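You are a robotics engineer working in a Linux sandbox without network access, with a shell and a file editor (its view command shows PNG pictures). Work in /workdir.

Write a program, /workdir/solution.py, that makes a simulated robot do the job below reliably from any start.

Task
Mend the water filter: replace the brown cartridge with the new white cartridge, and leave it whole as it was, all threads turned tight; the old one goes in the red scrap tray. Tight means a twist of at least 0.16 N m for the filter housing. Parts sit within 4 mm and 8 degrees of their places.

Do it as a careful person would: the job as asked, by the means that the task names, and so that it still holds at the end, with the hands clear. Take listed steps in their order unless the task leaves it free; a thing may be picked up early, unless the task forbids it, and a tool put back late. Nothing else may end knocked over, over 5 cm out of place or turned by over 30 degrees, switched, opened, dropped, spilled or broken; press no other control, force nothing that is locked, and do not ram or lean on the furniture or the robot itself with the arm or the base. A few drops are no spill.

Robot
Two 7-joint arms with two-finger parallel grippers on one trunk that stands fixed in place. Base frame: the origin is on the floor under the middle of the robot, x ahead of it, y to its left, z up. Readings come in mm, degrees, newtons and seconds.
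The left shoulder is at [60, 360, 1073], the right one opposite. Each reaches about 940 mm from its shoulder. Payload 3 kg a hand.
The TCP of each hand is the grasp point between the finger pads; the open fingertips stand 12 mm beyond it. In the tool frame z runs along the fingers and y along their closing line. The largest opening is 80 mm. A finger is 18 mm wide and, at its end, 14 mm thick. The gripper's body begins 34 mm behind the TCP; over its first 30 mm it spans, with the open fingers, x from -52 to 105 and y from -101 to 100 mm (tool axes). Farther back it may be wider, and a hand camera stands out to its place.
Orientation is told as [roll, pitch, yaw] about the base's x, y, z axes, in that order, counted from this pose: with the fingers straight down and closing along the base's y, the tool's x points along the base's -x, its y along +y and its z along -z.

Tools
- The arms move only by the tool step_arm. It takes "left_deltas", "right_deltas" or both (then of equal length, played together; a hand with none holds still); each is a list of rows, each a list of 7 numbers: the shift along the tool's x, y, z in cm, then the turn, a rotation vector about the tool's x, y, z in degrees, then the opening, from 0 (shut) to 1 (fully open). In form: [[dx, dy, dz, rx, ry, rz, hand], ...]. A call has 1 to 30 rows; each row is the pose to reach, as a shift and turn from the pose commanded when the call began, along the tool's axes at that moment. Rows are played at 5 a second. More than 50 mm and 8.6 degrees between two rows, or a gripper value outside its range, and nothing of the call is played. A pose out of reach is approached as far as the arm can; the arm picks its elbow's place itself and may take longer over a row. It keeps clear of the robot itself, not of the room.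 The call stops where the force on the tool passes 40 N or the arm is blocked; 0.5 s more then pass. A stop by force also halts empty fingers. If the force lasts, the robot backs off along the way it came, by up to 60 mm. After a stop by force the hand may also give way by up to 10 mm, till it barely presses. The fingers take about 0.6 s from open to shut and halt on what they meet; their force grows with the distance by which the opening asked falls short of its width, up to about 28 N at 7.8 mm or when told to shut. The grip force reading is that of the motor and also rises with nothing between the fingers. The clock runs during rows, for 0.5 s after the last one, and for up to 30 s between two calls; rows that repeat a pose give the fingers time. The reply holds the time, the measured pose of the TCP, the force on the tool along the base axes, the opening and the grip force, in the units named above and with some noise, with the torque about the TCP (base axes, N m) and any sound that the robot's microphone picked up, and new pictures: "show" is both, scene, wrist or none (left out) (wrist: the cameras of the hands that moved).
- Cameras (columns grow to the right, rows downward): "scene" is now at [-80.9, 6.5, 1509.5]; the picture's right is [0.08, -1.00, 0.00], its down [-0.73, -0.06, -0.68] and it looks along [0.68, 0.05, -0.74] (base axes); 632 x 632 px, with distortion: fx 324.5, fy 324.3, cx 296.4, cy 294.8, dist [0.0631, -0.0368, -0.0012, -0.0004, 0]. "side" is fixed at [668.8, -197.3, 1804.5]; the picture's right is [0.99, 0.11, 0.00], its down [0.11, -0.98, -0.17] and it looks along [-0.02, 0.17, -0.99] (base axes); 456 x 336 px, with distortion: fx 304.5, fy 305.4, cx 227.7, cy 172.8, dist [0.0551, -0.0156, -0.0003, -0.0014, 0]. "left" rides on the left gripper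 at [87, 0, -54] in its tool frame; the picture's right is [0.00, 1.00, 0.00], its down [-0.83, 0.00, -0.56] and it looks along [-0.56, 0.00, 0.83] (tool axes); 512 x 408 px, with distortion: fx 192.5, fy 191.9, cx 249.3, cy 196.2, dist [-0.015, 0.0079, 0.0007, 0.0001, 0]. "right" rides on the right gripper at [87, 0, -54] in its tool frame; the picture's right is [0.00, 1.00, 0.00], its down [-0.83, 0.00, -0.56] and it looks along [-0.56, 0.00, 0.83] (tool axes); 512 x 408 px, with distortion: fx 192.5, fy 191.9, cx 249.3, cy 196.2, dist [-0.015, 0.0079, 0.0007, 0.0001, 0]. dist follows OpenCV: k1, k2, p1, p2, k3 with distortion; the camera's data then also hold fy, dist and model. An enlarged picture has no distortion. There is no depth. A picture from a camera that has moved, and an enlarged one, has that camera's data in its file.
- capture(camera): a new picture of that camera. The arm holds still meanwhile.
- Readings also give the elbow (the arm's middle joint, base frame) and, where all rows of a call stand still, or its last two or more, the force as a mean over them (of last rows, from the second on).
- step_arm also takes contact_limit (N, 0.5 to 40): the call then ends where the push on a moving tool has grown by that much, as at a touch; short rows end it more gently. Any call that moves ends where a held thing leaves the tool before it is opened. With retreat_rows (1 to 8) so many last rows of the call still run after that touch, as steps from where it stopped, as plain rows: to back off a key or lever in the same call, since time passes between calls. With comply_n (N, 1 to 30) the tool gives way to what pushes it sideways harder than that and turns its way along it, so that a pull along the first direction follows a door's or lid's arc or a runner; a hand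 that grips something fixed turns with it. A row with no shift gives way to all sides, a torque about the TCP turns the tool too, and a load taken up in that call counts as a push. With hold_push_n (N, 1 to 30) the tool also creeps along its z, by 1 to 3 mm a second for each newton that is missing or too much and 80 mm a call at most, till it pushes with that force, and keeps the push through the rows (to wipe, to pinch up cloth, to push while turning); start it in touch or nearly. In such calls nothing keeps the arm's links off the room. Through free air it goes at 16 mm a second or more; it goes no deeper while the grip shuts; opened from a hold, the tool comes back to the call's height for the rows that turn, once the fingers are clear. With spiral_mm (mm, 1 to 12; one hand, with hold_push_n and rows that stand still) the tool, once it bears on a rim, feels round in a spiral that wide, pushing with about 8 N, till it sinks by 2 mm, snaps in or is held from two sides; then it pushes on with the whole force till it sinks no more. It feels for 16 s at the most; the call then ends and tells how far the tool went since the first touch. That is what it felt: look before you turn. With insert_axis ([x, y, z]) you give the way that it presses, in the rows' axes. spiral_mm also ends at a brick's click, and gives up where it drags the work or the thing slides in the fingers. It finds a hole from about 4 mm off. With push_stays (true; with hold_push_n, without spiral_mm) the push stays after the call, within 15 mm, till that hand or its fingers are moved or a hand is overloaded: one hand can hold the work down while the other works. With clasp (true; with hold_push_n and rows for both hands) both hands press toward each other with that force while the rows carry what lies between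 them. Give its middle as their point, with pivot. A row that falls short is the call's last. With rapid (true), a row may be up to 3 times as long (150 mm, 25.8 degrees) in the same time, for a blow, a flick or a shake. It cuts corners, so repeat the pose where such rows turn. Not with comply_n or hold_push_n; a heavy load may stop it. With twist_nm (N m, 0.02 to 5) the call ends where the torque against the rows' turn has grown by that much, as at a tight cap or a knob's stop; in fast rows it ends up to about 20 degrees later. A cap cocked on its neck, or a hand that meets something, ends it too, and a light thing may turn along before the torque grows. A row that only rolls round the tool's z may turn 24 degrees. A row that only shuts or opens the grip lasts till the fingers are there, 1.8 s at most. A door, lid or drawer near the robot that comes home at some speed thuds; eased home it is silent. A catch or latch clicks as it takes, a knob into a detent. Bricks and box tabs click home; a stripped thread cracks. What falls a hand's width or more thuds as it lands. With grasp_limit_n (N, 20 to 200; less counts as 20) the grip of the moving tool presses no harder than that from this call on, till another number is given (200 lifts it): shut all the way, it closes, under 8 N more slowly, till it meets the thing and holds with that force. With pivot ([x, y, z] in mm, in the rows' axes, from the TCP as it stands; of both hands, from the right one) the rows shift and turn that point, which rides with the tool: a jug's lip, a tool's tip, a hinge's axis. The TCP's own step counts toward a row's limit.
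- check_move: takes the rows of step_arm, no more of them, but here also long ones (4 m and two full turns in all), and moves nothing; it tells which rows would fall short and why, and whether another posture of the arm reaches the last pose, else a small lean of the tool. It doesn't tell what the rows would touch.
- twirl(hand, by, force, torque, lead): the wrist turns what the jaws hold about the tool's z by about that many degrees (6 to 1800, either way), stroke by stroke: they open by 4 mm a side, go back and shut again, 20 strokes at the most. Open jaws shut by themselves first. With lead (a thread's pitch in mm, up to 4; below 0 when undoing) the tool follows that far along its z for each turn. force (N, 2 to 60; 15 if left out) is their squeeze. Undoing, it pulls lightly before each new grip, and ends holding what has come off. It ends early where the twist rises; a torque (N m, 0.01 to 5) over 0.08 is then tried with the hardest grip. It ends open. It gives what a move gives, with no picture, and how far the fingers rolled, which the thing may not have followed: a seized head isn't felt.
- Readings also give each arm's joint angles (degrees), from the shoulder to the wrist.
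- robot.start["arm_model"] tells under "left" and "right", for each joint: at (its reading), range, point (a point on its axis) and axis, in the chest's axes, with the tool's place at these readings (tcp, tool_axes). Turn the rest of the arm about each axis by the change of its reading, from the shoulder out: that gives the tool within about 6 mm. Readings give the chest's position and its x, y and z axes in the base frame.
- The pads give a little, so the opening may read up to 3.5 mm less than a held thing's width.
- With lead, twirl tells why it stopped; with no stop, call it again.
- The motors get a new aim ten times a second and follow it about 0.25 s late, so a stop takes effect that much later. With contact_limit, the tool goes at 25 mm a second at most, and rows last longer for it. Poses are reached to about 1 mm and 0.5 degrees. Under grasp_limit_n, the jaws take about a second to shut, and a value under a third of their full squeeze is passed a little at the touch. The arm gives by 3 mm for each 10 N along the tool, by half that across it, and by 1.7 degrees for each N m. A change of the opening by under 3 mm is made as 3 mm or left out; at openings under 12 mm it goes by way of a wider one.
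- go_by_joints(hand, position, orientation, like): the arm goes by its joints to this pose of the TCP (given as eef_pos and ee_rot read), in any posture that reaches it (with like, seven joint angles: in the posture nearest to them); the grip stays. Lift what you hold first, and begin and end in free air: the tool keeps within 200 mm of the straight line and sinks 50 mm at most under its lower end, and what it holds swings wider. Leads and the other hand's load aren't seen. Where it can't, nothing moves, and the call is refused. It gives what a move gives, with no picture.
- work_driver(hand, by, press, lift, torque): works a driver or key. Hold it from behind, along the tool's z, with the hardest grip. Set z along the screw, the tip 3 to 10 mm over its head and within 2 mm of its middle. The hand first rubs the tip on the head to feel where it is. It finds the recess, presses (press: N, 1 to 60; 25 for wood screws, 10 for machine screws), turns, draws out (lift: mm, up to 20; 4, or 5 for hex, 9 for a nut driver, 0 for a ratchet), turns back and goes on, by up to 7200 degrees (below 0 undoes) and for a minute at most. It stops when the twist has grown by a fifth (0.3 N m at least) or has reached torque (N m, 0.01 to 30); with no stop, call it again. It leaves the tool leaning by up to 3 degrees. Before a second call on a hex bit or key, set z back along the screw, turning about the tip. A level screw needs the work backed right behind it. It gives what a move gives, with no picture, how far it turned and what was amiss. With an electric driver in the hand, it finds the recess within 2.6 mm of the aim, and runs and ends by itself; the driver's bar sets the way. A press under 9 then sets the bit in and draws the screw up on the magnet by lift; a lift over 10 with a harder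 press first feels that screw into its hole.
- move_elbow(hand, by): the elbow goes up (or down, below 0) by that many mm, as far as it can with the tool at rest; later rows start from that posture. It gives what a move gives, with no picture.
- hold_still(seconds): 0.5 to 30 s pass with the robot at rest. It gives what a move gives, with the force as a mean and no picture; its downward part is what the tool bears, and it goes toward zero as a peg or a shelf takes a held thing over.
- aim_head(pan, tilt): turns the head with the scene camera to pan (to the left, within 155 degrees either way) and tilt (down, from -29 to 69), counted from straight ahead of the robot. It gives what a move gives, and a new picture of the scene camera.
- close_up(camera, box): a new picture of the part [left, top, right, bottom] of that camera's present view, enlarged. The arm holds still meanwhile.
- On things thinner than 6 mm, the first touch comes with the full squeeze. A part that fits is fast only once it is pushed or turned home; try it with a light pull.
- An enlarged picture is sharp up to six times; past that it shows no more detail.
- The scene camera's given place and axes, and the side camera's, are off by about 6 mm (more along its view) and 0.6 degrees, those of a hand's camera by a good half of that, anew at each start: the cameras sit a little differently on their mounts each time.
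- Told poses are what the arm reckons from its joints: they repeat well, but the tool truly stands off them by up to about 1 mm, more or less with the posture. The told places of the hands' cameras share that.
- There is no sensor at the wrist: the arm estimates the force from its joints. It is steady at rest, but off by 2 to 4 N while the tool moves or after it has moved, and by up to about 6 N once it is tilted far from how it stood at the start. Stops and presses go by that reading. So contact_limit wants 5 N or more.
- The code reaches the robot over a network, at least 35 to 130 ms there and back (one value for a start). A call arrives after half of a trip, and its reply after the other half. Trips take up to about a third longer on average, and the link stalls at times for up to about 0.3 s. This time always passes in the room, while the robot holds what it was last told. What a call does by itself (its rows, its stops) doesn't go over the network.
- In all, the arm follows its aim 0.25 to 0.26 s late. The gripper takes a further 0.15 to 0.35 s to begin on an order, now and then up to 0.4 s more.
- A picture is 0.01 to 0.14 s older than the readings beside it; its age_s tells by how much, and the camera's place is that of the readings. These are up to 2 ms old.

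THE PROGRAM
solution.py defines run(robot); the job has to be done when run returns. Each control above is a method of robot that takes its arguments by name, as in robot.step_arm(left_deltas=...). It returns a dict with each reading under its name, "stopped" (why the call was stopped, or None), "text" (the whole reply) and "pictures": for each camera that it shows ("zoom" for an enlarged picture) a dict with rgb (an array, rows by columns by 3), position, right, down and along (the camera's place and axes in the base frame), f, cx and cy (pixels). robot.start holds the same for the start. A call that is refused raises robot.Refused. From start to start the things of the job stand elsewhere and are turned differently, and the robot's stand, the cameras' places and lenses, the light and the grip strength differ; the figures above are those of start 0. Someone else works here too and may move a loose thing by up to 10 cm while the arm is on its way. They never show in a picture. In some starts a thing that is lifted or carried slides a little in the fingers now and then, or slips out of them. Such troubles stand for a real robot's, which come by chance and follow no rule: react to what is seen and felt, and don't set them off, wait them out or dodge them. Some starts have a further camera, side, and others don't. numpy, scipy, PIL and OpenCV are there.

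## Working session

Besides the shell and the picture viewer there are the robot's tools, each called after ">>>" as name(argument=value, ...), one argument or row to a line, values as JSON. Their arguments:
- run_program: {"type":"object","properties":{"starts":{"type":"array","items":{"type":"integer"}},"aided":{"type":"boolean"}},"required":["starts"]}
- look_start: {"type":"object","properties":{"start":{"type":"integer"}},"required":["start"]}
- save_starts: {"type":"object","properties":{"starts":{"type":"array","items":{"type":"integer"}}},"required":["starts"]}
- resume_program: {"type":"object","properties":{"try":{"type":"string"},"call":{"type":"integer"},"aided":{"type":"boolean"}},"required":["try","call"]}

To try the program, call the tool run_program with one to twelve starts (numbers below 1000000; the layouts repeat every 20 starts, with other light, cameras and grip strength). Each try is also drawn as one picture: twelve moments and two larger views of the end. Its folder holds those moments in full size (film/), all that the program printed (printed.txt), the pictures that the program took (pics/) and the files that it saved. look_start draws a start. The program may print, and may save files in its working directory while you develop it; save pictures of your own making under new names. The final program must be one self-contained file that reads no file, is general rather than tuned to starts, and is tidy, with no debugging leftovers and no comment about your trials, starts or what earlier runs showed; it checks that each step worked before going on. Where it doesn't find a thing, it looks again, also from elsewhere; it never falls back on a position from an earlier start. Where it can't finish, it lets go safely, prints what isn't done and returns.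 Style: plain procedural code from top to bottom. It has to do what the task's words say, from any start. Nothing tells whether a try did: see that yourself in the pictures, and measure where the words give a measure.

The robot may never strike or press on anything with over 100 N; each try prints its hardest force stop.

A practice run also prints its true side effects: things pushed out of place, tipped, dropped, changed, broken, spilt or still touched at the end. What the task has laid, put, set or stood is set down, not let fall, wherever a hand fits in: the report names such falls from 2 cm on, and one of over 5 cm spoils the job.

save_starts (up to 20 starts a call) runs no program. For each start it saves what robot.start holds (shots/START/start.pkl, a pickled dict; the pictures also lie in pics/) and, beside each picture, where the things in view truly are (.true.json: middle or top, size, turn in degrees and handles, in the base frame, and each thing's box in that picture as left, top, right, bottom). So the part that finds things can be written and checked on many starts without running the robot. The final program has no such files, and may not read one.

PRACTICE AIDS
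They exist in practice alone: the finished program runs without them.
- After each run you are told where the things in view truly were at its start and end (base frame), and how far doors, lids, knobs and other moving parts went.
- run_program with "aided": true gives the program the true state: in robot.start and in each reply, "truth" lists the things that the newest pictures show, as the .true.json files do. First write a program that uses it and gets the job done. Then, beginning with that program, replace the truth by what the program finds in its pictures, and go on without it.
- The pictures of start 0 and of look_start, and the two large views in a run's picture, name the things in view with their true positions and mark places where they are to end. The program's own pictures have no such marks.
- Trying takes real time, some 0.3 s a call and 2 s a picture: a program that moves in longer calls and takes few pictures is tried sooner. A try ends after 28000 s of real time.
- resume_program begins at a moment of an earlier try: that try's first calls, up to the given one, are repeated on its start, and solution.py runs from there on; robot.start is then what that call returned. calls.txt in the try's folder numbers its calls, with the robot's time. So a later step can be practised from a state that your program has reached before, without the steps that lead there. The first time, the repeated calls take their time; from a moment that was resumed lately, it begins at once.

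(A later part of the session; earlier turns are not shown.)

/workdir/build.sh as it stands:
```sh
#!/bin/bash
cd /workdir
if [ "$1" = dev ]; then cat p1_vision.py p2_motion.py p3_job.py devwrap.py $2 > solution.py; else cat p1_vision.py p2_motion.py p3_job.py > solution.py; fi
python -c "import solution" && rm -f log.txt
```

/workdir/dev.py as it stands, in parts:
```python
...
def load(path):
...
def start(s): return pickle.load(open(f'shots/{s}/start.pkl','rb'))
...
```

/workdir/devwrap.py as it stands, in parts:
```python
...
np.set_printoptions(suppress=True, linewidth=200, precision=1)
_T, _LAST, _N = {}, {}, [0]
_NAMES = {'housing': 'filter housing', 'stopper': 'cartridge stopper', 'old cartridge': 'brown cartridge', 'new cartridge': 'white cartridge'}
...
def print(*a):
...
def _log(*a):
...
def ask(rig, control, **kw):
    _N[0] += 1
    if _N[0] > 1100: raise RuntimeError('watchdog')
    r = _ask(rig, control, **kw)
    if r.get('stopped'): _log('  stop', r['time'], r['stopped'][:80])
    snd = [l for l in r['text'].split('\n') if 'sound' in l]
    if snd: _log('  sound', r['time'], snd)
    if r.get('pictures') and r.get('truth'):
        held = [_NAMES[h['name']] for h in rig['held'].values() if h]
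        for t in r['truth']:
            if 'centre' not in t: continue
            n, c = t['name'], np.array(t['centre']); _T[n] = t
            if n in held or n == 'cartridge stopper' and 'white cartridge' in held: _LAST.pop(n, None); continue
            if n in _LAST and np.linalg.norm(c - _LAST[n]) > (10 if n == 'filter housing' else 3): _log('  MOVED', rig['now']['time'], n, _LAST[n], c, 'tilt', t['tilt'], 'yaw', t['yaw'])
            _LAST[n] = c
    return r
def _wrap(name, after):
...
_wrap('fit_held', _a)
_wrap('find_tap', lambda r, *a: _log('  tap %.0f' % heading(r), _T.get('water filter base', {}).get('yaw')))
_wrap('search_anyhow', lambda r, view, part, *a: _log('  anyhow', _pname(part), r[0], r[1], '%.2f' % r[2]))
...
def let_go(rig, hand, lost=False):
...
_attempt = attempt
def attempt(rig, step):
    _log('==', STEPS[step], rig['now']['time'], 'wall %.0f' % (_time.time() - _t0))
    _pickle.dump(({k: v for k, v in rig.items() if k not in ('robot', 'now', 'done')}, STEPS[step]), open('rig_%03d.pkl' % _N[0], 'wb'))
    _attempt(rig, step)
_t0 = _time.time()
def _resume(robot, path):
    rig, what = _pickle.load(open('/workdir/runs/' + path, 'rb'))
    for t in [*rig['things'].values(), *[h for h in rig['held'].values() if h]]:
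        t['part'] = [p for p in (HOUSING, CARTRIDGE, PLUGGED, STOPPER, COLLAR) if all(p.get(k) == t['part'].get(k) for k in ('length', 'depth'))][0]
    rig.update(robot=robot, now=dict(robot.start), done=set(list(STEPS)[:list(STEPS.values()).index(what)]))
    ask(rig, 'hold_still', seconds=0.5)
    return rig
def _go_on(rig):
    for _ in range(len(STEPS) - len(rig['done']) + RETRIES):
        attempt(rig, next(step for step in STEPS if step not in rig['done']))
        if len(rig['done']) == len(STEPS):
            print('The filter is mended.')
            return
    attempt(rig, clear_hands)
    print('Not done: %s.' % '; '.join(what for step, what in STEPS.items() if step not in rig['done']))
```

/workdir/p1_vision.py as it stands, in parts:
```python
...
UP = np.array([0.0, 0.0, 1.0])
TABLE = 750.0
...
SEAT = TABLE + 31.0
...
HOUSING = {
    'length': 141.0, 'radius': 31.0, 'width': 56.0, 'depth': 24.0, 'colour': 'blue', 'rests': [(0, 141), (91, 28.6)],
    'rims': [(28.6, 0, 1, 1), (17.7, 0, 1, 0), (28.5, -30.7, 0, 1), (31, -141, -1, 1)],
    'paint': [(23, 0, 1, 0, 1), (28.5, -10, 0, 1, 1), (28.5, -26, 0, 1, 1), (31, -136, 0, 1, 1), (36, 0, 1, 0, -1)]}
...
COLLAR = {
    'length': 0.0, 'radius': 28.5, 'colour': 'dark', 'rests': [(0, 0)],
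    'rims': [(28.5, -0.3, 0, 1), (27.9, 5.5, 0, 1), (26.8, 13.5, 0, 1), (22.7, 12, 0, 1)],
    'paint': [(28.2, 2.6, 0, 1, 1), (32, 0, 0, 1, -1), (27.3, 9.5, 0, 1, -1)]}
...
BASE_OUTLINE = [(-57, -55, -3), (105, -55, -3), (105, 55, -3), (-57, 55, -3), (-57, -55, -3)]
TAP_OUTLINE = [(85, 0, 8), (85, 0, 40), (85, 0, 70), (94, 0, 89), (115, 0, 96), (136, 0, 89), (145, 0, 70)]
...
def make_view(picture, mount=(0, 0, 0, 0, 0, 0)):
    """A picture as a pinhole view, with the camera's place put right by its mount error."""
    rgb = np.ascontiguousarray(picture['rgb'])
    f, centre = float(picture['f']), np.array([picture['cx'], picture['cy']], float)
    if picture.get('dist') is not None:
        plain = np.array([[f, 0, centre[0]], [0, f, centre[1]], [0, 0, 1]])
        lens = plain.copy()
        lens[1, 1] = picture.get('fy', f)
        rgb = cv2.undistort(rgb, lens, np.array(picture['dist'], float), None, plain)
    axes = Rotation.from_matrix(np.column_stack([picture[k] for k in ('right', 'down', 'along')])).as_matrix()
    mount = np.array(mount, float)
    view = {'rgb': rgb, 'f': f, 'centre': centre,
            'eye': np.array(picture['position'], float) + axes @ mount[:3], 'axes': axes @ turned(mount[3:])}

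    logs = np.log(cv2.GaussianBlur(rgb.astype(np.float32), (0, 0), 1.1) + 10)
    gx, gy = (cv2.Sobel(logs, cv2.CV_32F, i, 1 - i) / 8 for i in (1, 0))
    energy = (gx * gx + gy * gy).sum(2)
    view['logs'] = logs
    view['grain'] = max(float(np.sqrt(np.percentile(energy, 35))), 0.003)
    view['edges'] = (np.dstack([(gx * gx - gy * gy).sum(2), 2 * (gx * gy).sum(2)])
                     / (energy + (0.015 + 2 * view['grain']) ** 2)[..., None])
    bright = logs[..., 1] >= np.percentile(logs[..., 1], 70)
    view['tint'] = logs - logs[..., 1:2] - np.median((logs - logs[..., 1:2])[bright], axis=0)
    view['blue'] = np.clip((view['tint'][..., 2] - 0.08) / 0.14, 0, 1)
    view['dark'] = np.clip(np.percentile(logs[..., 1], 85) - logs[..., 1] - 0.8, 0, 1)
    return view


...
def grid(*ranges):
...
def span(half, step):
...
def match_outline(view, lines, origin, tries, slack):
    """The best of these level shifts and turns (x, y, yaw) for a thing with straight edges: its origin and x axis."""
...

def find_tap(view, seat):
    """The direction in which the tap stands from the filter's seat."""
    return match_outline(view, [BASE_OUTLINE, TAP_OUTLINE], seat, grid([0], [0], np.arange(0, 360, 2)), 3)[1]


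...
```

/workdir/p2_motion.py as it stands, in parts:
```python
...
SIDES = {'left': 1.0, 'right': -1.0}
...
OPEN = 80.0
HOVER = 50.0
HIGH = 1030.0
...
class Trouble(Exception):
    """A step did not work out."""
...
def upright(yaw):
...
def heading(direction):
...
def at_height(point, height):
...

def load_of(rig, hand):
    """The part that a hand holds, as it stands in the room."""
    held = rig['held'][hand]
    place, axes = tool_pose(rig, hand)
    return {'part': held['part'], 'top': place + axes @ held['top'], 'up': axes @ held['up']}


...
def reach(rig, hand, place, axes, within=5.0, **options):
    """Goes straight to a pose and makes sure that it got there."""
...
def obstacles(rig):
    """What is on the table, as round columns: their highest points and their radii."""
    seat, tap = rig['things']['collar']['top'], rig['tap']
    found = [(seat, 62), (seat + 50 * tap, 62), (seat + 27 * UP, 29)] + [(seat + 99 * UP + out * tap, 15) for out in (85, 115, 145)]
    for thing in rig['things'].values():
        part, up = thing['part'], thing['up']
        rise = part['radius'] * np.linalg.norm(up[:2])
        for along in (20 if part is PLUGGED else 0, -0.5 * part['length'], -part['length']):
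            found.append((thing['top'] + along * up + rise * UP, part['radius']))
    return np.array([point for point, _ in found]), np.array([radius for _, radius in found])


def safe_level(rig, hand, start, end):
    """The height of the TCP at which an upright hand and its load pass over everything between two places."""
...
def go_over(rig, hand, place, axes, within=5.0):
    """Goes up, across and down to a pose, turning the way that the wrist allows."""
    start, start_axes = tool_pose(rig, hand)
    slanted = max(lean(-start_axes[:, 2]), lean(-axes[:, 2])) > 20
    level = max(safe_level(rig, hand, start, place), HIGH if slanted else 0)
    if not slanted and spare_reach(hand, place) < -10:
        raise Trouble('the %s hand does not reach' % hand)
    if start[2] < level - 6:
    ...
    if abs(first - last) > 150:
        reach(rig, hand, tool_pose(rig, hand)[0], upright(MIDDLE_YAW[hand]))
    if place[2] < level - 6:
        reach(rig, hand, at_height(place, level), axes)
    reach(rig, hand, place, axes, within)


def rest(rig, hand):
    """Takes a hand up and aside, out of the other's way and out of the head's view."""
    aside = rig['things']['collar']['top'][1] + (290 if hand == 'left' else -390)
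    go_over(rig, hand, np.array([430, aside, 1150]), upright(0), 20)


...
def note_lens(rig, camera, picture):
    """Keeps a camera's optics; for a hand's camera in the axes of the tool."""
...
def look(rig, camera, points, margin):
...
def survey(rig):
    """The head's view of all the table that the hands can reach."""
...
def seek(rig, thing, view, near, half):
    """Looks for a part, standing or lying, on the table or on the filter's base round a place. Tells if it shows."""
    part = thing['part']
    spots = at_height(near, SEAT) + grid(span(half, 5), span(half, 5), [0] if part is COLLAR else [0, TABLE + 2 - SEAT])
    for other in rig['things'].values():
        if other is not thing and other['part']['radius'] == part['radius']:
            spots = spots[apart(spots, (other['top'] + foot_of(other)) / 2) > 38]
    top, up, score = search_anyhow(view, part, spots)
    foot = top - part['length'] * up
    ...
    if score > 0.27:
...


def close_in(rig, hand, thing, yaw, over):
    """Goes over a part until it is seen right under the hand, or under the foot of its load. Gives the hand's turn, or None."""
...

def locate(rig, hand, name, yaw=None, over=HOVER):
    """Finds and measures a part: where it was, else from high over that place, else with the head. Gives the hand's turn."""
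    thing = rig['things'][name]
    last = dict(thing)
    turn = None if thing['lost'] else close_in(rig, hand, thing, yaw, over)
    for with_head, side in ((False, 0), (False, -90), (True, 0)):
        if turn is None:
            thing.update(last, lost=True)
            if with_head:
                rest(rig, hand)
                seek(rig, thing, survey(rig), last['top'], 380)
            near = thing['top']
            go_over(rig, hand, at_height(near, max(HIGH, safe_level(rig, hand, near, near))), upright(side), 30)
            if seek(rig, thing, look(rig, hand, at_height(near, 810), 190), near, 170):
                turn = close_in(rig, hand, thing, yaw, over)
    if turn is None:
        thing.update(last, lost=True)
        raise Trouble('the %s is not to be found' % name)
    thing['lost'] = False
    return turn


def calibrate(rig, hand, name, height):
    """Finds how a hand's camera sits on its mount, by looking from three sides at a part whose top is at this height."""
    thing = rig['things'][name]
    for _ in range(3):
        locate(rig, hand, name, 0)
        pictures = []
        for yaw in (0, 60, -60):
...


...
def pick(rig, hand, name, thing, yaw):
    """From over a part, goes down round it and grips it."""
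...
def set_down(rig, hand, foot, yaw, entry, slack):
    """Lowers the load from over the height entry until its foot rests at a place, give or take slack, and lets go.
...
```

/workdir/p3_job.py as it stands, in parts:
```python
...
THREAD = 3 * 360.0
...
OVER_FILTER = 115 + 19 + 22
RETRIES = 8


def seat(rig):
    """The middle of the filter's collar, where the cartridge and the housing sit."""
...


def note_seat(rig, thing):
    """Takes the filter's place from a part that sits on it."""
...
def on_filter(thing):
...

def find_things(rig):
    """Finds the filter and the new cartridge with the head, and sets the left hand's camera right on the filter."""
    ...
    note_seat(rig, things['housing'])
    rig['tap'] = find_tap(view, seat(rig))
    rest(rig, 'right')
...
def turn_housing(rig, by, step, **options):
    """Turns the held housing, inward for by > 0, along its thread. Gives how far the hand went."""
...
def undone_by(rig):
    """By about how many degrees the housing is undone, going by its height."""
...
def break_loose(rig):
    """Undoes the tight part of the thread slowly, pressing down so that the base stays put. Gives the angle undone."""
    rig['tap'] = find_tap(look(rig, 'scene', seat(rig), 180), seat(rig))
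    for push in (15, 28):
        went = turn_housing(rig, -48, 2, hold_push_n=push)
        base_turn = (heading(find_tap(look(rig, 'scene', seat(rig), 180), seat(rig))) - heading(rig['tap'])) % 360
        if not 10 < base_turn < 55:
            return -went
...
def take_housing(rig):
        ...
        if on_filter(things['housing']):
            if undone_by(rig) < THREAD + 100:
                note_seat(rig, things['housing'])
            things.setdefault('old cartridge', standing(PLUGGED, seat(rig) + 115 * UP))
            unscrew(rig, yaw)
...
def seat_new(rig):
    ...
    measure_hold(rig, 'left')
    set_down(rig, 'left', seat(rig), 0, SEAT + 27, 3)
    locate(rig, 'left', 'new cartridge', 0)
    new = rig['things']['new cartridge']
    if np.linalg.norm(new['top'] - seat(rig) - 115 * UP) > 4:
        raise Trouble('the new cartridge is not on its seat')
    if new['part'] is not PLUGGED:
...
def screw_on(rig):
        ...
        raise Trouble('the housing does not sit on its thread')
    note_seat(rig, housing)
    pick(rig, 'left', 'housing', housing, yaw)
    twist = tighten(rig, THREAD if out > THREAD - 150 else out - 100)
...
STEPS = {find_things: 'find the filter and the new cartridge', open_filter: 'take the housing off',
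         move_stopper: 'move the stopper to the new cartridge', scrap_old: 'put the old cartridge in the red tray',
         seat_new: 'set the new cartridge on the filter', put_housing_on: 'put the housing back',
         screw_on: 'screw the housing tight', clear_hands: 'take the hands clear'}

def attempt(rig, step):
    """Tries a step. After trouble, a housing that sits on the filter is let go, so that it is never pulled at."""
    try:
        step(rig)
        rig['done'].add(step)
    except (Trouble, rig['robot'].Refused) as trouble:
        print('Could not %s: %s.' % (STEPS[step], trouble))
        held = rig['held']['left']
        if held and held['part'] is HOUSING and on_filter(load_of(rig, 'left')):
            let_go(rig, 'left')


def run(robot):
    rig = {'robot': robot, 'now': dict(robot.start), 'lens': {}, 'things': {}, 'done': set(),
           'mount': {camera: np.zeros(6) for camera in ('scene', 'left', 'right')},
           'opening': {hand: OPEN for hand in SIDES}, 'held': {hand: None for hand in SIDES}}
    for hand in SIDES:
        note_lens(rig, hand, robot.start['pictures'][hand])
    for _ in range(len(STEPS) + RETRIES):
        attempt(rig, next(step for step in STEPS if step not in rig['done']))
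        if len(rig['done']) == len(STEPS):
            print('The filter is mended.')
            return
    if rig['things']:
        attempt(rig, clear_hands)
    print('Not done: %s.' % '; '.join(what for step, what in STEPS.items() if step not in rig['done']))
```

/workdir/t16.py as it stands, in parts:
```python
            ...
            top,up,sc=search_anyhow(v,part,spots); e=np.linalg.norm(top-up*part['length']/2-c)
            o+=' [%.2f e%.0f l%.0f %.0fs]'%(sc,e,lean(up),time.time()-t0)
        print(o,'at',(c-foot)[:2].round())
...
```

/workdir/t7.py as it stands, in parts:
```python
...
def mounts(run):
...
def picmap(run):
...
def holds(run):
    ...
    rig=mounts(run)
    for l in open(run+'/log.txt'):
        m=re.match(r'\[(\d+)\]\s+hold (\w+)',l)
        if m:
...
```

View /tmp/m.png

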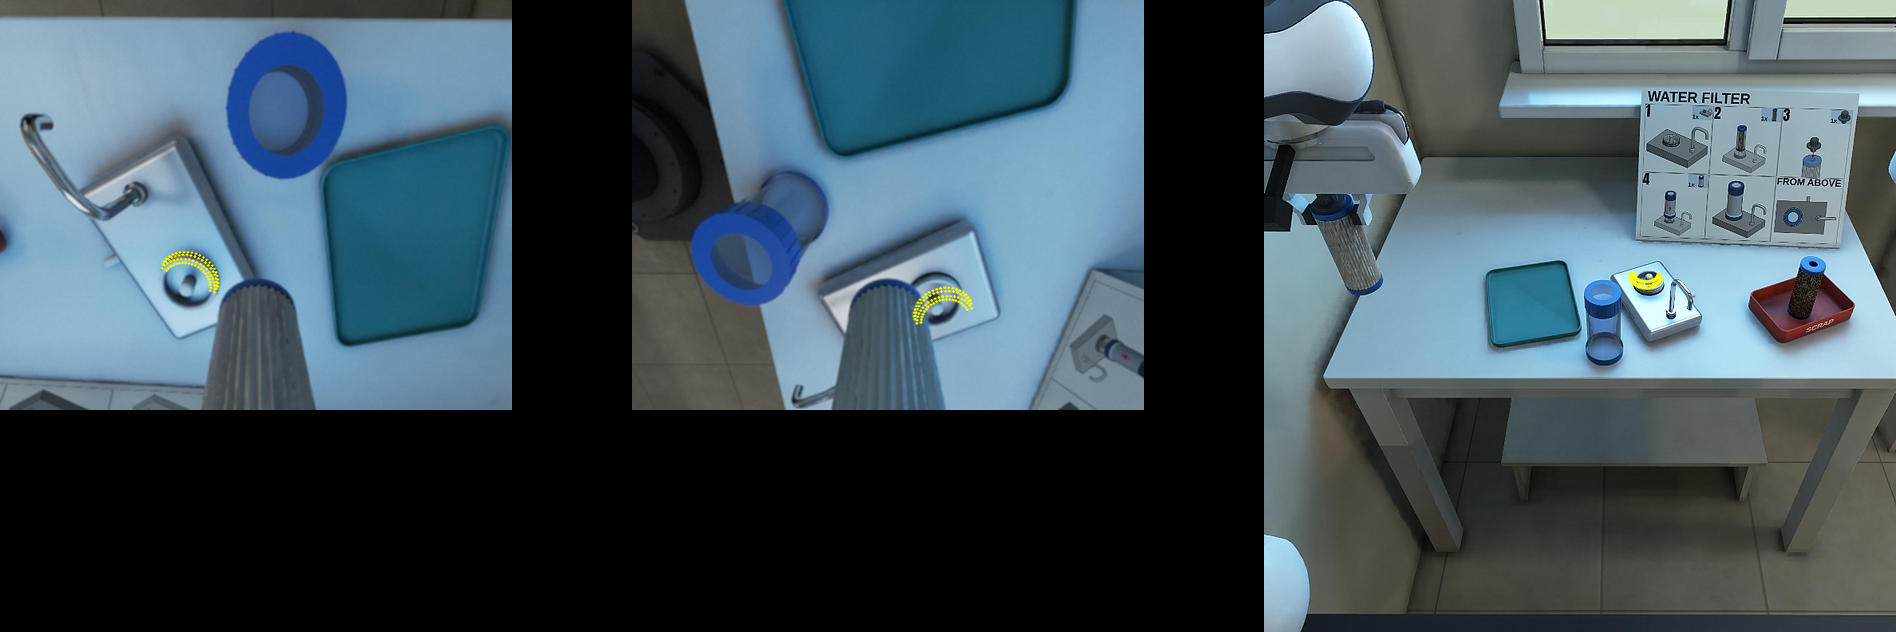

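```bash
cd /workdir && cat > t18.py <<'EOF'
from t7 import *
import time
TR={0:(616,23,-76),2:(713,-50,-156),4:(526,-7,-76),5:(674,86,-107),7:(612,144,-74),8:(623,46,-119)}
rng=np.random.default_rng(0)
for s,(x,y,yaw) in TR.items():
    run='runs/019_start%d'%s; pm=picmap(run); rig=mounts(run)
    ns=[int(re.match(r'\[(\d+)\]',l)[1]) for l in open(run+'/log.txt') if 'anyhow COLLAR' in l]
    for n in ns:
        pic=load(pm[n]); cam='scene' if pic['position'][2]>1400 else 'left'
        v=make_view(pic,rig['mount'][cam]); t=np.array([x,y,781.]); g=t+np.append(rng.uniform(-70,70,2),0)
        t0=time.time()
        tries=grid(span(110,4),span(110,4),heading(rig['tap'])+rng.uniform(-20,20)+span(30,5))
        o,d=match_outline(v,[BASE_OUTLINE,TAP_OUTLINE],g,tries,3)
        print(s,n,cam,o-t,'%.0f %.0f'%(heading(d),heading(rig['tap'])),'%.1fs'%(time.time()-t0))
EOF
python t18.py
```

```text
Traceback (most recent call last):
  File "/workdir/t18.py", line 12, in <module>
    tries=grid(span(110,4),span(110,4),heading(rig['tap'])+rng.uniform(-20,20)+span(30,5))
                                       ^^^^^^^
NameError: name 'heading' is not defined
```

```bash
cd /workdir && sed -i 's/^import time/import time\nheading=lambda d: np.degrees(np.arctan2(d[1],d[0]))/' t18.py && python t18.py
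```

```text
0 167 left [-8.83 -4.23  0.  ] -71 -78 2.0s
2 174 left [-7.69  3.86  0.  ] -151 -158 1.8s
2 180 left [-13.07   8.13   0.  ] -151 -158 1.9s
2 182 scene [0.91 0.22 0.  ] -158 -158 1.4s
4 173 left [ 2.04 -1.3   0.  ] -77 -76 1.9s
4 205 left [-1.41  2.85  0.  ] -74 -76 2.4s
5 193 left [-4.04  1.18  0.  ] -105 -106 2.0s
5 195 left [-4.6  -0.11  0.  ] -105 -106 2.2s
7 163 left [ 0.15 -4.29  0.  ] -74 -74 2.4s
7 192 left [-4.68 -2.02  0.  ] -73 -74 2.4s
8 172 left [-5.62  0.45  0.  ] -118 -118 2.3s
```

```bash
cd /workdir && python - <<'EOF'
p1=open('p1_vision.py').read(); p2=open('p2_motion.py').read(); p3=open('p3_job.py').read()
def rep(s,a,b):
    assert s.count(a)==1,(s.count(a),a); return s.replace(a,b)
p1=rep(p1,"'colour': 'dark', 'rests': [(0, 0)],","'colour': 'dark',")
p1=rep(p1,'''def find_tap(view, seat):
    """The direction in which the tap stands from the filter's seat."""
    return match_outline(view, [BASE_OUTLINE, TAP_OUTLINE], seat, grid([0], [0], np.arange(0, 360, 2)), 3)[1]
''','''def find_base(view, seat, half=0, yaws=range(0, 360, 2)):
    """The filter's base within half of a guess of its seat: the seat and the direction in which the tap stands."""
    return match_outline(view, [BASE_OUTLINE, TAP_OUTLINE], seat, grid(span(half, 4), span(half, 4), yaws), 3)
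''')
# seat helpers move up
a=p3.index("def seat(rig):"); b=p3.index("def find_things(rig):")
helpers=p3[a:b]; p3=p3[:a]+p3[b:]
p2=rep(p2,"def load_of(rig, hand):",helpers+"def load_of(rig, hand):")
p2=rep(p2,"""    seat, tap = rig['things']['collar']['top'], rig['tap']
    found = [(seat, 62), (seat + 50 * tap, 62), (seat + 27 * UP, 29)] + [(seat + 99 * UP + out * tap, 15) for out in (85, 115, 145)]
""","""    base = [(0, 0, 62), (50, 0, 62), (0, 27, 29), (85, 99, 15), (115, 99, 15), (145, 99, 15)]
    found = [(seat(rig) + out * rig['tap'] + height * UP, radius) for out, height, radius in base]
""")
p2=rep(p2,"aside = rig['things']['collar']['top'][1] +","aside = seat(rig)[1] +")
p2=rep(p2,"""    if place[2] < level - 6:
        reach(rig, hand, at_height(place, level), axes)
    reach(rig, hand, place, axes, within)
""","""    care = {'contact_limit': 15} if slanted else {}
    if place[2] < level - 6:
        reach(rig, hand, at_height(place, level), axes, **care)
    reach(rig, hand, place, axes, within, **care)
""")
p2=rep(p2,"""    part = thing['part']
    spots = at_height(near, SEAT) + grid(span(half, 5), span(half, 5), [0] if part is COLLAR else [0, TABLE + 2 - SEAT])
""","""    part = thing['part']
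    if part is COLLAR:
        thing['top'], rig['tap'] = find_base(view, near, 110, heading(rig['tap']) + span(30, 5))
        return True
    spots = at_height(near, 0) + grid(span(half, 5), span(half, 5), [SEAT, TABLE + 2])
""")
a=p2.index("def locate("); b=p2.index("def calibrate(")
p2=p2[:a]+'''def locate(rig, hand, name, yaw=None, over=HOVER):
    """Finds and measures a part: where it was, else from high over that place, else with the head. Gives the hand's turn."""
    thing = rig['things'][name]
    last = dict(thing)
    try:
        turn = None if last['lost'] else close_in(rig, hand, thing, yaw, over)
        for with_head, side in ((False, 0), (False, -90), (True, 0)):
            if turn is None:
                thing.update(last)
                if with_head:
                    rest(rig, hand)
                    seek(rig, thing, survey(rig), last['top'], 380)
                near = thing['top']
                go_over(rig, hand, at_height(near, max(HIGH, safe_level(rig, hand, near, near))), upright(side), 30)
                if seek(rig, thing, look(rig, hand, at_height(near, 810), 190), near, 170):
                    turn = close_in(rig, hand, thing, yaw, over)
        if turn is None:
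            raise Trouble('the %s is not to be found' % name)
    except Trouble:
        thing.update(last, lost=True)
        raise
    if on_filter(thing) and not last['lost']:
        note_seat(rig, thing)
    thing['lost'] = False
    return turn


'''+p2[b:]
p3=rep(p3,"rig['tap'] = find_tap(view, seat(rig))","rig['tap'] = find_base(view, seat(rig))[1]")
p3=rep(p3,"""    rig['tap'] = find_tap(look(rig, 'scene', seat(rig), 180), seat(rig))
    for push in (15, 28):
        went = turn_housing(rig, -48, 2, hold_push_n=push)
        base_turn = (heading(find_tap(look(rig, 'scene', seat(rig), 180), seat(rig))) - heading(rig['tap'])) % 360
""","""    rig['tap'] = find_base(look(rig, 'scene', seat(rig), 180), seat(rig))[1]
    for push in (15, 28):
        went = turn_housing(rig, -48, 2, hold_push_n=push)
        tap = find_base(look(rig, 'scene', seat(rig), 180), seat(rig))[1]
        base_turn = (heading(tap) - heading(rig['tap'])) % 360
""")
p3=rep(p3,"""            if undone_by(rig) < THREAD + 100:
                note_seat(rig, things['housing'])
""","")
p3=rep(p3,"""    note_seat(rig, housing)
    pick(rig, 'left', 'housing', housing, yaw)""","""    pick(rig, 'left', 'housing', housing, yaw)""")
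p3=rep(p3,"""    set_down(rig, 'left', seat(rig), 0, SEAT + 27, 3)
    locate(rig, 'left', 'new cartridge', 0)
    new = rig['things']['new cartridge']
    if np.linalg.norm(new['top'] - seat(rig) - 115 * UP) > 4:
""","""    goal = seat(rig)
    set_down(rig, 'left', goal, 0, SEAT + 27, 3)
    locate(rig, 'left', 'new cartridge', 0)
    new = rig['things']['new cartridge']
    if np.linalg.norm(new['top'] - 115 * UP - goal) > 4:
        rig['things']['collar']['top'] = goal
""")
p3=rep(p3,"RETRIES = 8","TRIES = 5")
a=p3.index("def attempt(")
p3=p3[:a]+'''def attempt(rig, step):
    """Tries a step. After trouble, a housing that sits on the filter is let go, so that it is never pulled at."""
    rig['tries'][step] += 1
    try:
        step(rig)
        rig['done'].add(step)
    except (Trouble, rig['robot'].Refused) as trouble:
        print('Could not %s: %s.' % (STEPS[step], trouble))
        held = rig['held']['left']
        if held and held['part'] is HOUSING and on_filter(load_of(rig, 'left')):
            let_go(rig, 'left')


def work_through(rig):
    """Tries the first step that is not done, again and again, and says how the job ended."""
    for _ in range(len(STEPS) * TRIES):
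        undone = [step for step in STEPS if step not in rig['done']]
        if not undone:
            return print('The filter is mended.')
        if rig['tries'][undone[0]] == TRIES:
            break
        attempt(rig, undone[0])
    if rig['things']:
        attempt(rig, clear_hands)
    print('Not done: %s.' % '; '.join(what for step, what in STEPS.items() if step not in rig['done']))


def run(robot):
    rig = {'robot': robot, 'now': dict(robot.start), 'lens': {}, 'things': {},
           'done': set(), 'tries': dict.fromkeys(STEPS, 0),
           'mount': {camera: np.zeros(6) for camera in ('scene', 'left', 'right')},
           'opening': dict.fromkeys(SIDES, OPEN), 'held': dict.fromkeys(SIDES)}
    for hand in SIDES:
        note_lens(rig, hand, robot.start['pictures'][hand])
    work_through(rig)
'''
open('p1_vision.py','w').write(p1); open('p2_motion.py','w').write(p2); open('p3_job.py','w').write(p3)
d=open('devwrap.py').read()
d=rep(d,"_wrap('find_tap', lambda r, *a: _log('  tap %.0f' % heading(r), _T","_wrap('find_base', lambda r, *a: _log('  base', r[0], '%.0f' % heading(r[1]), _T")
d=rep(d,"('robot', 'now', 'done')","('robot', 'now', 'done', 'tries')")
d=rep(d,"rig.update(robot=robot, now=dict(robot.start), done","rig.update(robot=robot, tries=dict.fromkeys(STEPS, 0), now=dict(robot.start), done")
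d=d[:d.index("def _go_on")]
d=rep(d,"""    if r.get('stopped'):""","""    for h, sg in SIDES.items():
        if h + '_elbow' in r: _EL[h] = max(_EL.get(h, 0), sg * r[h + '_elbow'][1])
    if r.get('stopped'):""")
d=rep(d,"_T, _LAST, _N = {}, {}, [0]","_T, _LAST, _N, _EL = {}, {}, [0], {}")
d=rep(d,"""    _attempt(rig, step)
""","""    _EL.clear(); _attempt(rig, step); _log('  elbow', _EL.get('left'), _EL.get('right'), np.round(rig['now']['left_joint angles']))
""")
open('devwrap.py','w').write(d)
EOF
./build.sh dev; grep -n "find_tap" *.py | head
```

```text
p3_old.py:30:    rig['tap'] = find_tap(view, rig['seat'])
p3_old.py:63:    tap = find_tap(look(rig, 'scene', rig['seat'], 180), rig['seat'])
t6.py:6:    _,sc=find_tap(v,np.r_[top[:2],781]); y=sc.argmax()*2; d=np.abs((np.arange(180)*2-y+180)%360-180)
```

>>> run_program(
  starts=[40,41,42,43,44,45,46,47,48,49,50,51],
  aided=true,
)

```text
start 40: the program ran to its end; ended at 378 s after 263 calls; force stops 0; side effects: none; picture: runs/020_start40/film.png
truly, at the start (base frame, mm): water filter base middle [635.0, -18.0, 815.0], turned -76.0 degrees; white cartridge middle [686.0, 276.0, 811.0], turned -65.0 degrees; cartridge stopper middle [616.0, 23.0, 899.0], turned -76.0 degrees; filter housing middle [616.0, 23.0, 852.0], turned -76.0 degrees; brown cartridge middle [616.0, 23.0, 838.0], turned -76.0 degrees; filter scrap top [674.0, -308.0, 754.0], turned -71.0 degrees; red scrap tray middle [674.0, -308.0, 767.0], turned -71.0 degrees; teal tray middle [686.0, 276.0, 756.0], turned -65.0 degrees; water filter leaflet middle [917.0, -222.0, 883.0], turned -87.0 degrees
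truly, at the end (base frame, mm): water filter base middle [636.0, -17.0, 815.0], turned -76.0 degrees; white cartridge middle [616.0, 24.0, 838.0], turned -80.0 degrees; cartridge stopper middle [616.0, 24.0, 899.0], turned -56.0 degrees; filter housing middle [616.0, 24.0, 852.0], turned 21.0 degrees; brown cartridge middle [673.0, -309.0, 811.0], turned -46.0 degrees; filter scrap top [675.0, -308.0, 754.0], turned -71.0 degrees
The housing is tight, at a twist of about 0.34 N m.
The filter is mended.

start 41: the program ran to its end; ended at 370 s after 263 calls; force stops 0; side effects: none; picture: runs/020_start41/film.png
truly, at the start (base frame, mm): water filter base middle [734.0, -31.0, 815.0], turned -98.0 degrees; white cartridge middle [754.0, 229.0, 811.0], turned -80.0 degrees; cartridge stopper middle [732.0, 15.0, 899.0], turned -98.0 degrees; filter housing middle [732.0, 15.0, 852.0], turned -98.0 degrees; brown cartridge middle [732.0, 15.0, 838.0], turned -98.0 degrees; filter scrap top [724.0, -345.0, 754.0], turned -106.0 degrees; teal tray middle [754.0, 229.0, 756.0], turned -80.0 degrees; red scrap tray middle [724.0, -345.0, 767.0], turned -106.0 degrees; water filter leaflet middle [949.0, -281.0, 883.0], turned -91.0 degrees
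truly, at the end (base frame, mm): water filter base middle [734.0, -30.0, 815.0], turned -98.0 degrees; white cartridge middle [733.0, 15.0, 838.0], turned -65.0 degrees; cartridge stopper middle [733.0, 15.0, 899.0], turned -128.0 degrees; filter housing middle [732.0, 15.0, 852.0], turned 2.0 degrees; brown cartridge middle [723.0, -344.0, 811.0], turned -127.0 degrees; filter scrap top [725.0, -345.0, 754.0], turned -106.0 degrees
The housing is tight, at a twist of about 0.32 N m.
The filter is mended.

start 42: the program ran to its end; ended at 348 s after 268 calls; force stops 0; side effects: none; picture: runs/020_start42/film.png
truly, at the start (base frame, mm): water filter base middle [676.0, -76.0, 815.0], turned -156.0 degrees; white cartridge middle [696.0, 169.0, 811.0], turned -78.0 degrees; cartridge stopper middle [713.0, -50.0, 899.0], turned -156.0 degrees; filter housing middle [713.0, -50.0, 852.0], turned -156.0 degrees; brown cartridge middle [713.0, -50.0, 838.0], turned -156.0 degrees; filter scrap top [671.0, -323.0, 754.0], turned -66.0 degrees; red scrap tray middle [671.0, -323.0, 767.0], turned -66.0 degrees; teal tray middle [696.0, 169.0, 756.0], turned -78.0 degrees; water filter leaflet middle [963.0, -244.0, 883.0], turned -94.0 degrees
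truly, at the end (base frame, mm): water filter base middle [676.0, -73.0, 815.0], turned -157.0 degrees; white cartridge middle [714.0, -48.0, 838.0], turned -64.0 degrees; cartridge stopper middle [714.0, -48.0, 899.0], turned -157.0 degrees; filter housing middle [713.0, -48.0, 852.0], turned -66.0 degrees; brown cartridge middle [668.0, -324.0, 811.0], turned -156.0 degrees; filter scrap top [671.0, -323.0, 754.0], turned -66.0 degrees
The housing is tight, at a twist of about 0.58 N m.
The filter is mended.

start 43: the program ran to its end; ended at 353 s after 269 calls; force stops 0; side effects: none; picture: runs/020_start43/film.png
truly, at the start (base frame, mm): water filter base middle [735.0, 8.0, 815.0], turned -93.0 degrees; white cartridge middle [714.0, 278.0, 811.0], turned -103.0 degrees; cartridge stopper middle [729.0, 52.0, 899.0], turned -93.0 degrees; filter housing middle [729.0, 52.0, 852.0], turned -93.0 degrees; brown cartridge middle [729.0, 52.0, 838.0], turned -93.0 degrees; filter scrap top [708.0, -236.0, 754.0], turned -71.0 degrees; red scrap tray middle [708.0, -236.0, 767.0], turned -71.0 degrees; teal tray middle [714.0, 278.0, 756.0], turned -103.0 degrees
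truly, at the end (base frame, mm): water filter base middle [735.0, 8.0, 815.0], turned -93.0 degrees; white cartridge middle [729.0, 53.0, 838.0], turned -74.0 degrees; cartridge stopper middle [729.0, 53.0, 899.0], turned -65.0 degrees; filter housing middle [729.0, 53.0, 852.0], turned -13.0 degrees; brown cartridge middle [705.0, -237.0, 811.0], turned -123.0 degrees; filter scrap top [708.0, -236.0, 754.0], turned -71.0 degrees
The housing is tight, at a twist of about 0.33 N m.
The filter is mended.

start 44: the program ran to its end; ended at 345 s after 263 calls; force stops 0; side effects: none; picture: runs/020_start44/film.png
truly, at the start (base frame, mm): water filter base middle [545.0, -48.0, 815.0], turned -76.0 degrees; white cartridge middle [578.0, 260.0, 811.0], turned -63.0 degrees; cartridge stopper middle [526.0, -7.0, 899.0], turned -76.0 degrees; filter housing middle [526.0, -7.0, 852.0], turned -76.0 degrees; brown cartridge middle [526.0, -7.0, 838.0], turned -76.0 degrees; filter scrap top [561.0, -287.0, 754.0], turned -82.0 degrees; red scrap tray middle [561.0, -287.0, 767.0], turned -82.0 degrees; water filter leaflet middle [812.0, -187.0, 883.0], turned -86.0 degrees; teal tray middle [578.0, 260.0, 756.0], turned -63.0 degrees
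truly, at the end (base frame, mm): water filter base middle [545.0, -47.0, 815.0], turned -76.0 degrees; white cartridge middle [526.0, -6.0, 838.0], turned -62.0 degrees; cartridge stopper middle [525.0, -5.0, 899.0], turned -60.0 degrees; filter housing middle [526.0, -6.0, 852.0], turned 21.0 degrees; brown cartridge middle [558.0, -286.0, 811.0], turned -51.0 degrees; filter scrap top [561.0, -287.0, 754.0], turned -82.0 degrees; teal tray middle [578.0, 260.0, 756.0], turned -63.0 degrees; red scrap tray middle [561.0, -287.0, 767.0], turned -82.0 degrees
The housing is tight, at a twist of about 0.27 N m.
The filter is mended.

start 45: the program ran to its end; ended at 356 s after 272 calls; force stops 0; side effects: none; picture: runs/020_start45/film.png
truly, at the start (base frame, mm): water filter base middle [669.0, 41.0, 815.0], turned -107.0 degrees; white cartridge middle [683.0, 320.0, 811.0], turned -104.0 degrees; cartridge stopper middle [674.0, 86.0, 899.0], turned -107.0 degrees; filter housing middle [674.0, 86.0, 852.0], turned -107.0 degrees; brown cartridge middle [674.0, 86.0, 838.0], turned -107.0 degrees; filter scrap top [680.0, -213.0, 754.0], turned -99.0 degrees; teal tray middle [683.0, 320.0, 756.0], turned -104.0 degrees; red scrap tray middle [680.0, -213.0, 767.0], turned -99.0 degrees; water filter leaflet middle [903.0, -161.0, 883.0], turned -95.0 degrees
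truly, at the end (base frame, mm): water filter base middle [670.0, 41.0, 815.0], turned -108.0 degrees; white cartridge middle [676.0, 86.0, 838.0], turned -90.0 degrees; cartridge stopper middle [676.0, 86.0, 899.0], turned -125.0 degrees; filter housing middle [676.0, 86.0, 852.0], turned -11.0 degrees; brown cartridge middle [679.0, -212.0, 811.0], turned -122.0 degrees; filter scrap top [680.0, -213.0, 754.0], turned -99.0 degrees
The housing is tight, at a twist of about 0.49 N m.
The filter is mended.

start 46: the program ran to its end; ended at 349 s after 261 calls; force stops 0; side effects: none; picture: runs/020_start46/film.png
truly, at the start (base frame, mm): water filter base middle [578.0, 17.0, 815.0], turned -73.0 degrees; white cartridge middle [614.0, 339.0, 811.0], turned -105.0 degrees; cartridge stopper middle [557.0, 57.0, 899.0], turned -73.0 degrees; filter housing middle [557.0, 57.0, 852.0], turned -73.0 degrees; brown cartridge middle [557.0, 57.0, 838.0], turned -73.0 degrees; filter scrap top [607.0, -233.0, 754.0], turned -77.0 degrees; teal tray middle [614.0, 339.0, 756.0], turned -105.0 degrees; red scrap tray middle [607.0, -233.0, 767.0], turned -77.0 degrees; water filter leaflet middle [822.0, -160.0, 883.0], turned -87.0 degrees
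truly, at the end (base frame, mm): water filter base middle [578.0, 17.0, 815.0], turned -74.0 degrees; white cartridge middle [558.0, 58.0, 838.0], turned -90.0 degrees; cartridge stopper middle [557.0, 57.0, 899.0], turned -63.0 degrees; filter housing middle [557.0, 57.0, 852.0], turned 23.0 degrees; brown cartridge middle [606.0, -231.0, 811.0], turned -59.0 degrees; filter scrap top [608.0, -233.0, 754.0], turned -77.0 degrees; teal tray middle [614.0, 339.0, 756.0], turned -105.0 degrees; red scrap tray middle [608.0, -233.0, 767.0], turned -77.0 degrees
The housing is tight, at a twist of about 0.30 N m.
The filter is mended.

start 47: the program ran to its end; ended at 348 s after 264 calls; force stops 0; side effects: none; picture: runs/020_start47/film.png
truly, at the start (base frame, mm): water filter base middle [633.0, 104.0, 815.0], turned -74.0 degrees; white cartridge middle [635.0, 355.0, 811.0], turned -74.0 degrees; cartridge stopper middle [612.0, 144.0, 899.0], turned -74.0 degrees; filter housing middle [612.0, 144.0, 852.0], turned -74.0 degrees; brown cartridge middle [612.0, 144.0, 838.0], turned -74.0 degrees; filter scrap top [610.0, -193.0, 754.0], turned -76.0 degrees; red scrap tray middle [610.0, -193.0, 767.0], turned -76.0 degrees; teal tray middle [635.0, 355.0, 756.0], turned -74.0 degrees; water filter leaflet middle [897.0, -103.0, 883.0], turned -81.0 degrees
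truly, at the end (base frame, mm): water filter base middle [633.0, 104.0, 815.0], turned -75.0 degrees; white cartridge middle [614.0, 145.0, 838.0], turned -90.0 degrees; cartridge stopper middle [614.0, 144.0, 899.0], turned -62.0 degrees; filter housing middle [613.0, 145.0, 852.0], turned 20.0 degrees; brown cartridge middle [608.0, -195.0, 811.0], turned -60.0 degrees; filter scrap top [610.0, -192.0, 754.0], turned -76.0 degrees; red scrap tray middle [610.0, -192.0, 767.0], turned -76.0 degrees
The housing is tight, at a twist of about 0.42 N m.
The filter is mended.

start 48: the program ran to its end; ended at 361 s after 265 calls; force stops 0; side effects: none; picture: runs/020_start48/film.png
truly, at the start (base frame, mm): water filter base middle [609.0, 3.0, 815.0], turned -119.0 degrees; white cartridge middle [650.0, 301.0, 811.0], turned -104.0 degrees; cartridge stopper middle [623.0, 46.0, 899.0], turned -119.0 degrees; filter housing middle [623.0, 46.0, 852.0], turned -119.0 degrees; brown cartridge middle [623.0, 46.0, 838.0], turned -119.0 degrees; filter scrap top [591.0, -228.0, 754.0], turned -85.0 degrees; teal tray middle [650.0, 301.0, 756.0], turned -104.0 degrees; red scrap tray middle [591.0, -228.0, 767.0], turned -85.0 degrees; water filter leaflet middle [904.0, -143.0, 883.0], turned -85.0 degrees
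truly, at the end (base frame, mm): water filter base middle [609.0, 3.0, 815.0], turned -118.0 degrees; white cartridge middle [623.0, 47.0, 838.0], turned -90.0 degrees; cartridge stopper middle [624.0, 47.0, 899.0], turned -119.0 degrees; filter housing middle [623.0, 46.0, 852.0], turned -23.0 degrees; brown cartridge middle [588.0, -230.0, 811.0], turned -119.0 degrees; filter scrap top [592.0, -228.0, 754.0], turned -85.0 degrees; red scrap tray middle [592.0, -228.0, 767.0], turned -85.0 degrees
The housing is tight, at a twist of about 0.34 N m.
The filter is mended.

start 49: the program ran to its end; ended at 359 s after 264 calls; force stops 0; side effects: none; picture: runs/020_start49/film.png
truly, at the start (base frame, mm): water filter base middle [669.0, 36.0, 815.0], turned -50.0 degrees; white cartridge middle [655.0, 330.0, 811.0], turned -102.0 degrees; cartridge stopper middle [633.0, 65.0, 899.0], turned -50.0 degrees; filter housing middle [633.0, 65.0, 852.0], turned -50.0 degrees; brown cartridge middle [633.0, 65.0, 838.0], turned -50.0 degrees; filter scrap top [667.0, -205.0, 754.0], turned -92.0 degrees; red scrap tray middle [667.0, -205.0, 767.0], turned -92.0 degrees; water filter leaflet middle [954.0, -177.0, 883.0], turned -84.0 degrees; teal tray middle [655.0, 330.0, 756.0], turned -102.0 degrees
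truly, at the end (base frame, mm): water filter base middle [669.0, 38.0, 815.0], turned -49.0 degrees; white cartridge middle [633.0, 66.0, 838.0], turned -102.0 degrees; cartridge stopper middle [633.0, 66.0, 899.0], turned -47.0 degrees; filter housing middle [633.0, 66.0, 852.0], turned 43.0 degrees; brown cartridge middle [665.0, -206.0, 811.0], turned -49.0 degrees; filter scrap top [668.0, -205.0, 754.0], turned -92.0 degrees
The housing is tight, at a twist of about 0.36 N m.
The filter is mended.

start 50: the program ran to its end; ended at 340 s after 256 calls; force stops 0; side effects: none; picture: runs/020_start50/film.png
truly, at the start (base frame, mm): water filter base middle [450.0, -56.0, 815.0], turned -73.0 degrees; white cartridge middle [506.0, 263.0, 811.0], turned -98.0 degrees; cartridge stopper middle [428.0, -16.0, 899.0], turned -73.0 degrees; filter housing middle [428.0, -16.0, 852.0], turned -73.0 degrees; brown cartridge middle [428.0, -16.0, 838.0], turned -73.0 degrees; filter scrap top [463.0, -303.0, 754.0], turned -90.0 degrees; water filter leaflet middle [701.0, -231.0, 883.0], turned -88.0 degrees; red scrap tray middle [463.0, -303.0, 767.0], turned -90.0 degrees; teal tray middle [506.0, 263.0, 756.0], turned -98.0 degrees; window handle middle [917.0, -243.0, 1377.0], turned to 0.0 degrees (shut 0.0, open 90.0)
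truly, at the end (base frame, mm): water filter base middle [450.0, -55.0, 815.0], turned -73.0 degrees; white cartridge middle [429.0, -16.0, 838.0], turned -97.0 degrees; cartridge stopper middle [429.0, -16.0, 899.0], turned -58.0 degrees; filter housing middle [429.0, -15.0, 852.0], turned 31.0 degrees; brown cartridge middle [461.0, -305.0, 811.0], turned -59.0 degrees; filter scrap top [463.0, -303.0, 754.0], turned -90.0 degrees; teal tray middle [506.0, 263.0, 756.0], turned -98.0 degrees; red scrap tray middle [463.0, -303.0, 767.0], turned -90.0 degrees; water filter leaflet middle [701.0, -231.0, 883.0], turned -88.0 degrees
truly, parts that move: window handle turns from 0 (shut) to 90 (open) degrees: 0 at the start, 0 to 0 on the way, 0 at the end
The housing is tight, at a twist of about 0.29 N m.
The filter is mended.

start 51: the program ran to its end; ended at 362 s after 278 calls; force stops 0; side effects: none; picture: runs/020_start51/film.png
truly, at the start (base frame, mm): water filter base middle [704.0, -35.0, 815.0], turned -113.0 degrees; white cartridge middle [713.0, 206.0, 811.0], turned -90.0 degrees; cartridge stopper middle [714.0, 10.0, 899.0], turned -113.0 degrees; filter housing middle [714.0, 10.0, 852.0], turned -113.0 degrees; brown cartridge middle [714.0, 10.0, 838.0], turned -113.0 degrees; filter scrap top [702.0, -302.0, 754.0], turned -79.0 degrees; red scrap tray middle [702.0, -302.0, 767.0], turned -79.0 degrees; teal tray middle [713.0, 206.0, 756.0], turned -90.0 degrees
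truly, at the end (base frame, mm): water filter base middle [704.0, -34.0, 815.0], turned -113.0 degrees; white cartridge middle [714.0, 10.0, 838.0], turned -90.0 degrees; cartridge stopper middle [715.0, 10.0, 899.0], turned -121.0 degrees; filter housing middle [714.0, 10.0, 852.0], turned -18.0 degrees; brown cartridge middle [700.0, -303.0, 811.0], turned -114.0 degrees; filter scrap top [703.0, -302.0, 754.0], turned -79.0 degrees
Could not set the new cartridge on the filter: the new cartridge slipped out.
The housing is tight, at a twist of about 0.26 N m.
The filter is mended.
```

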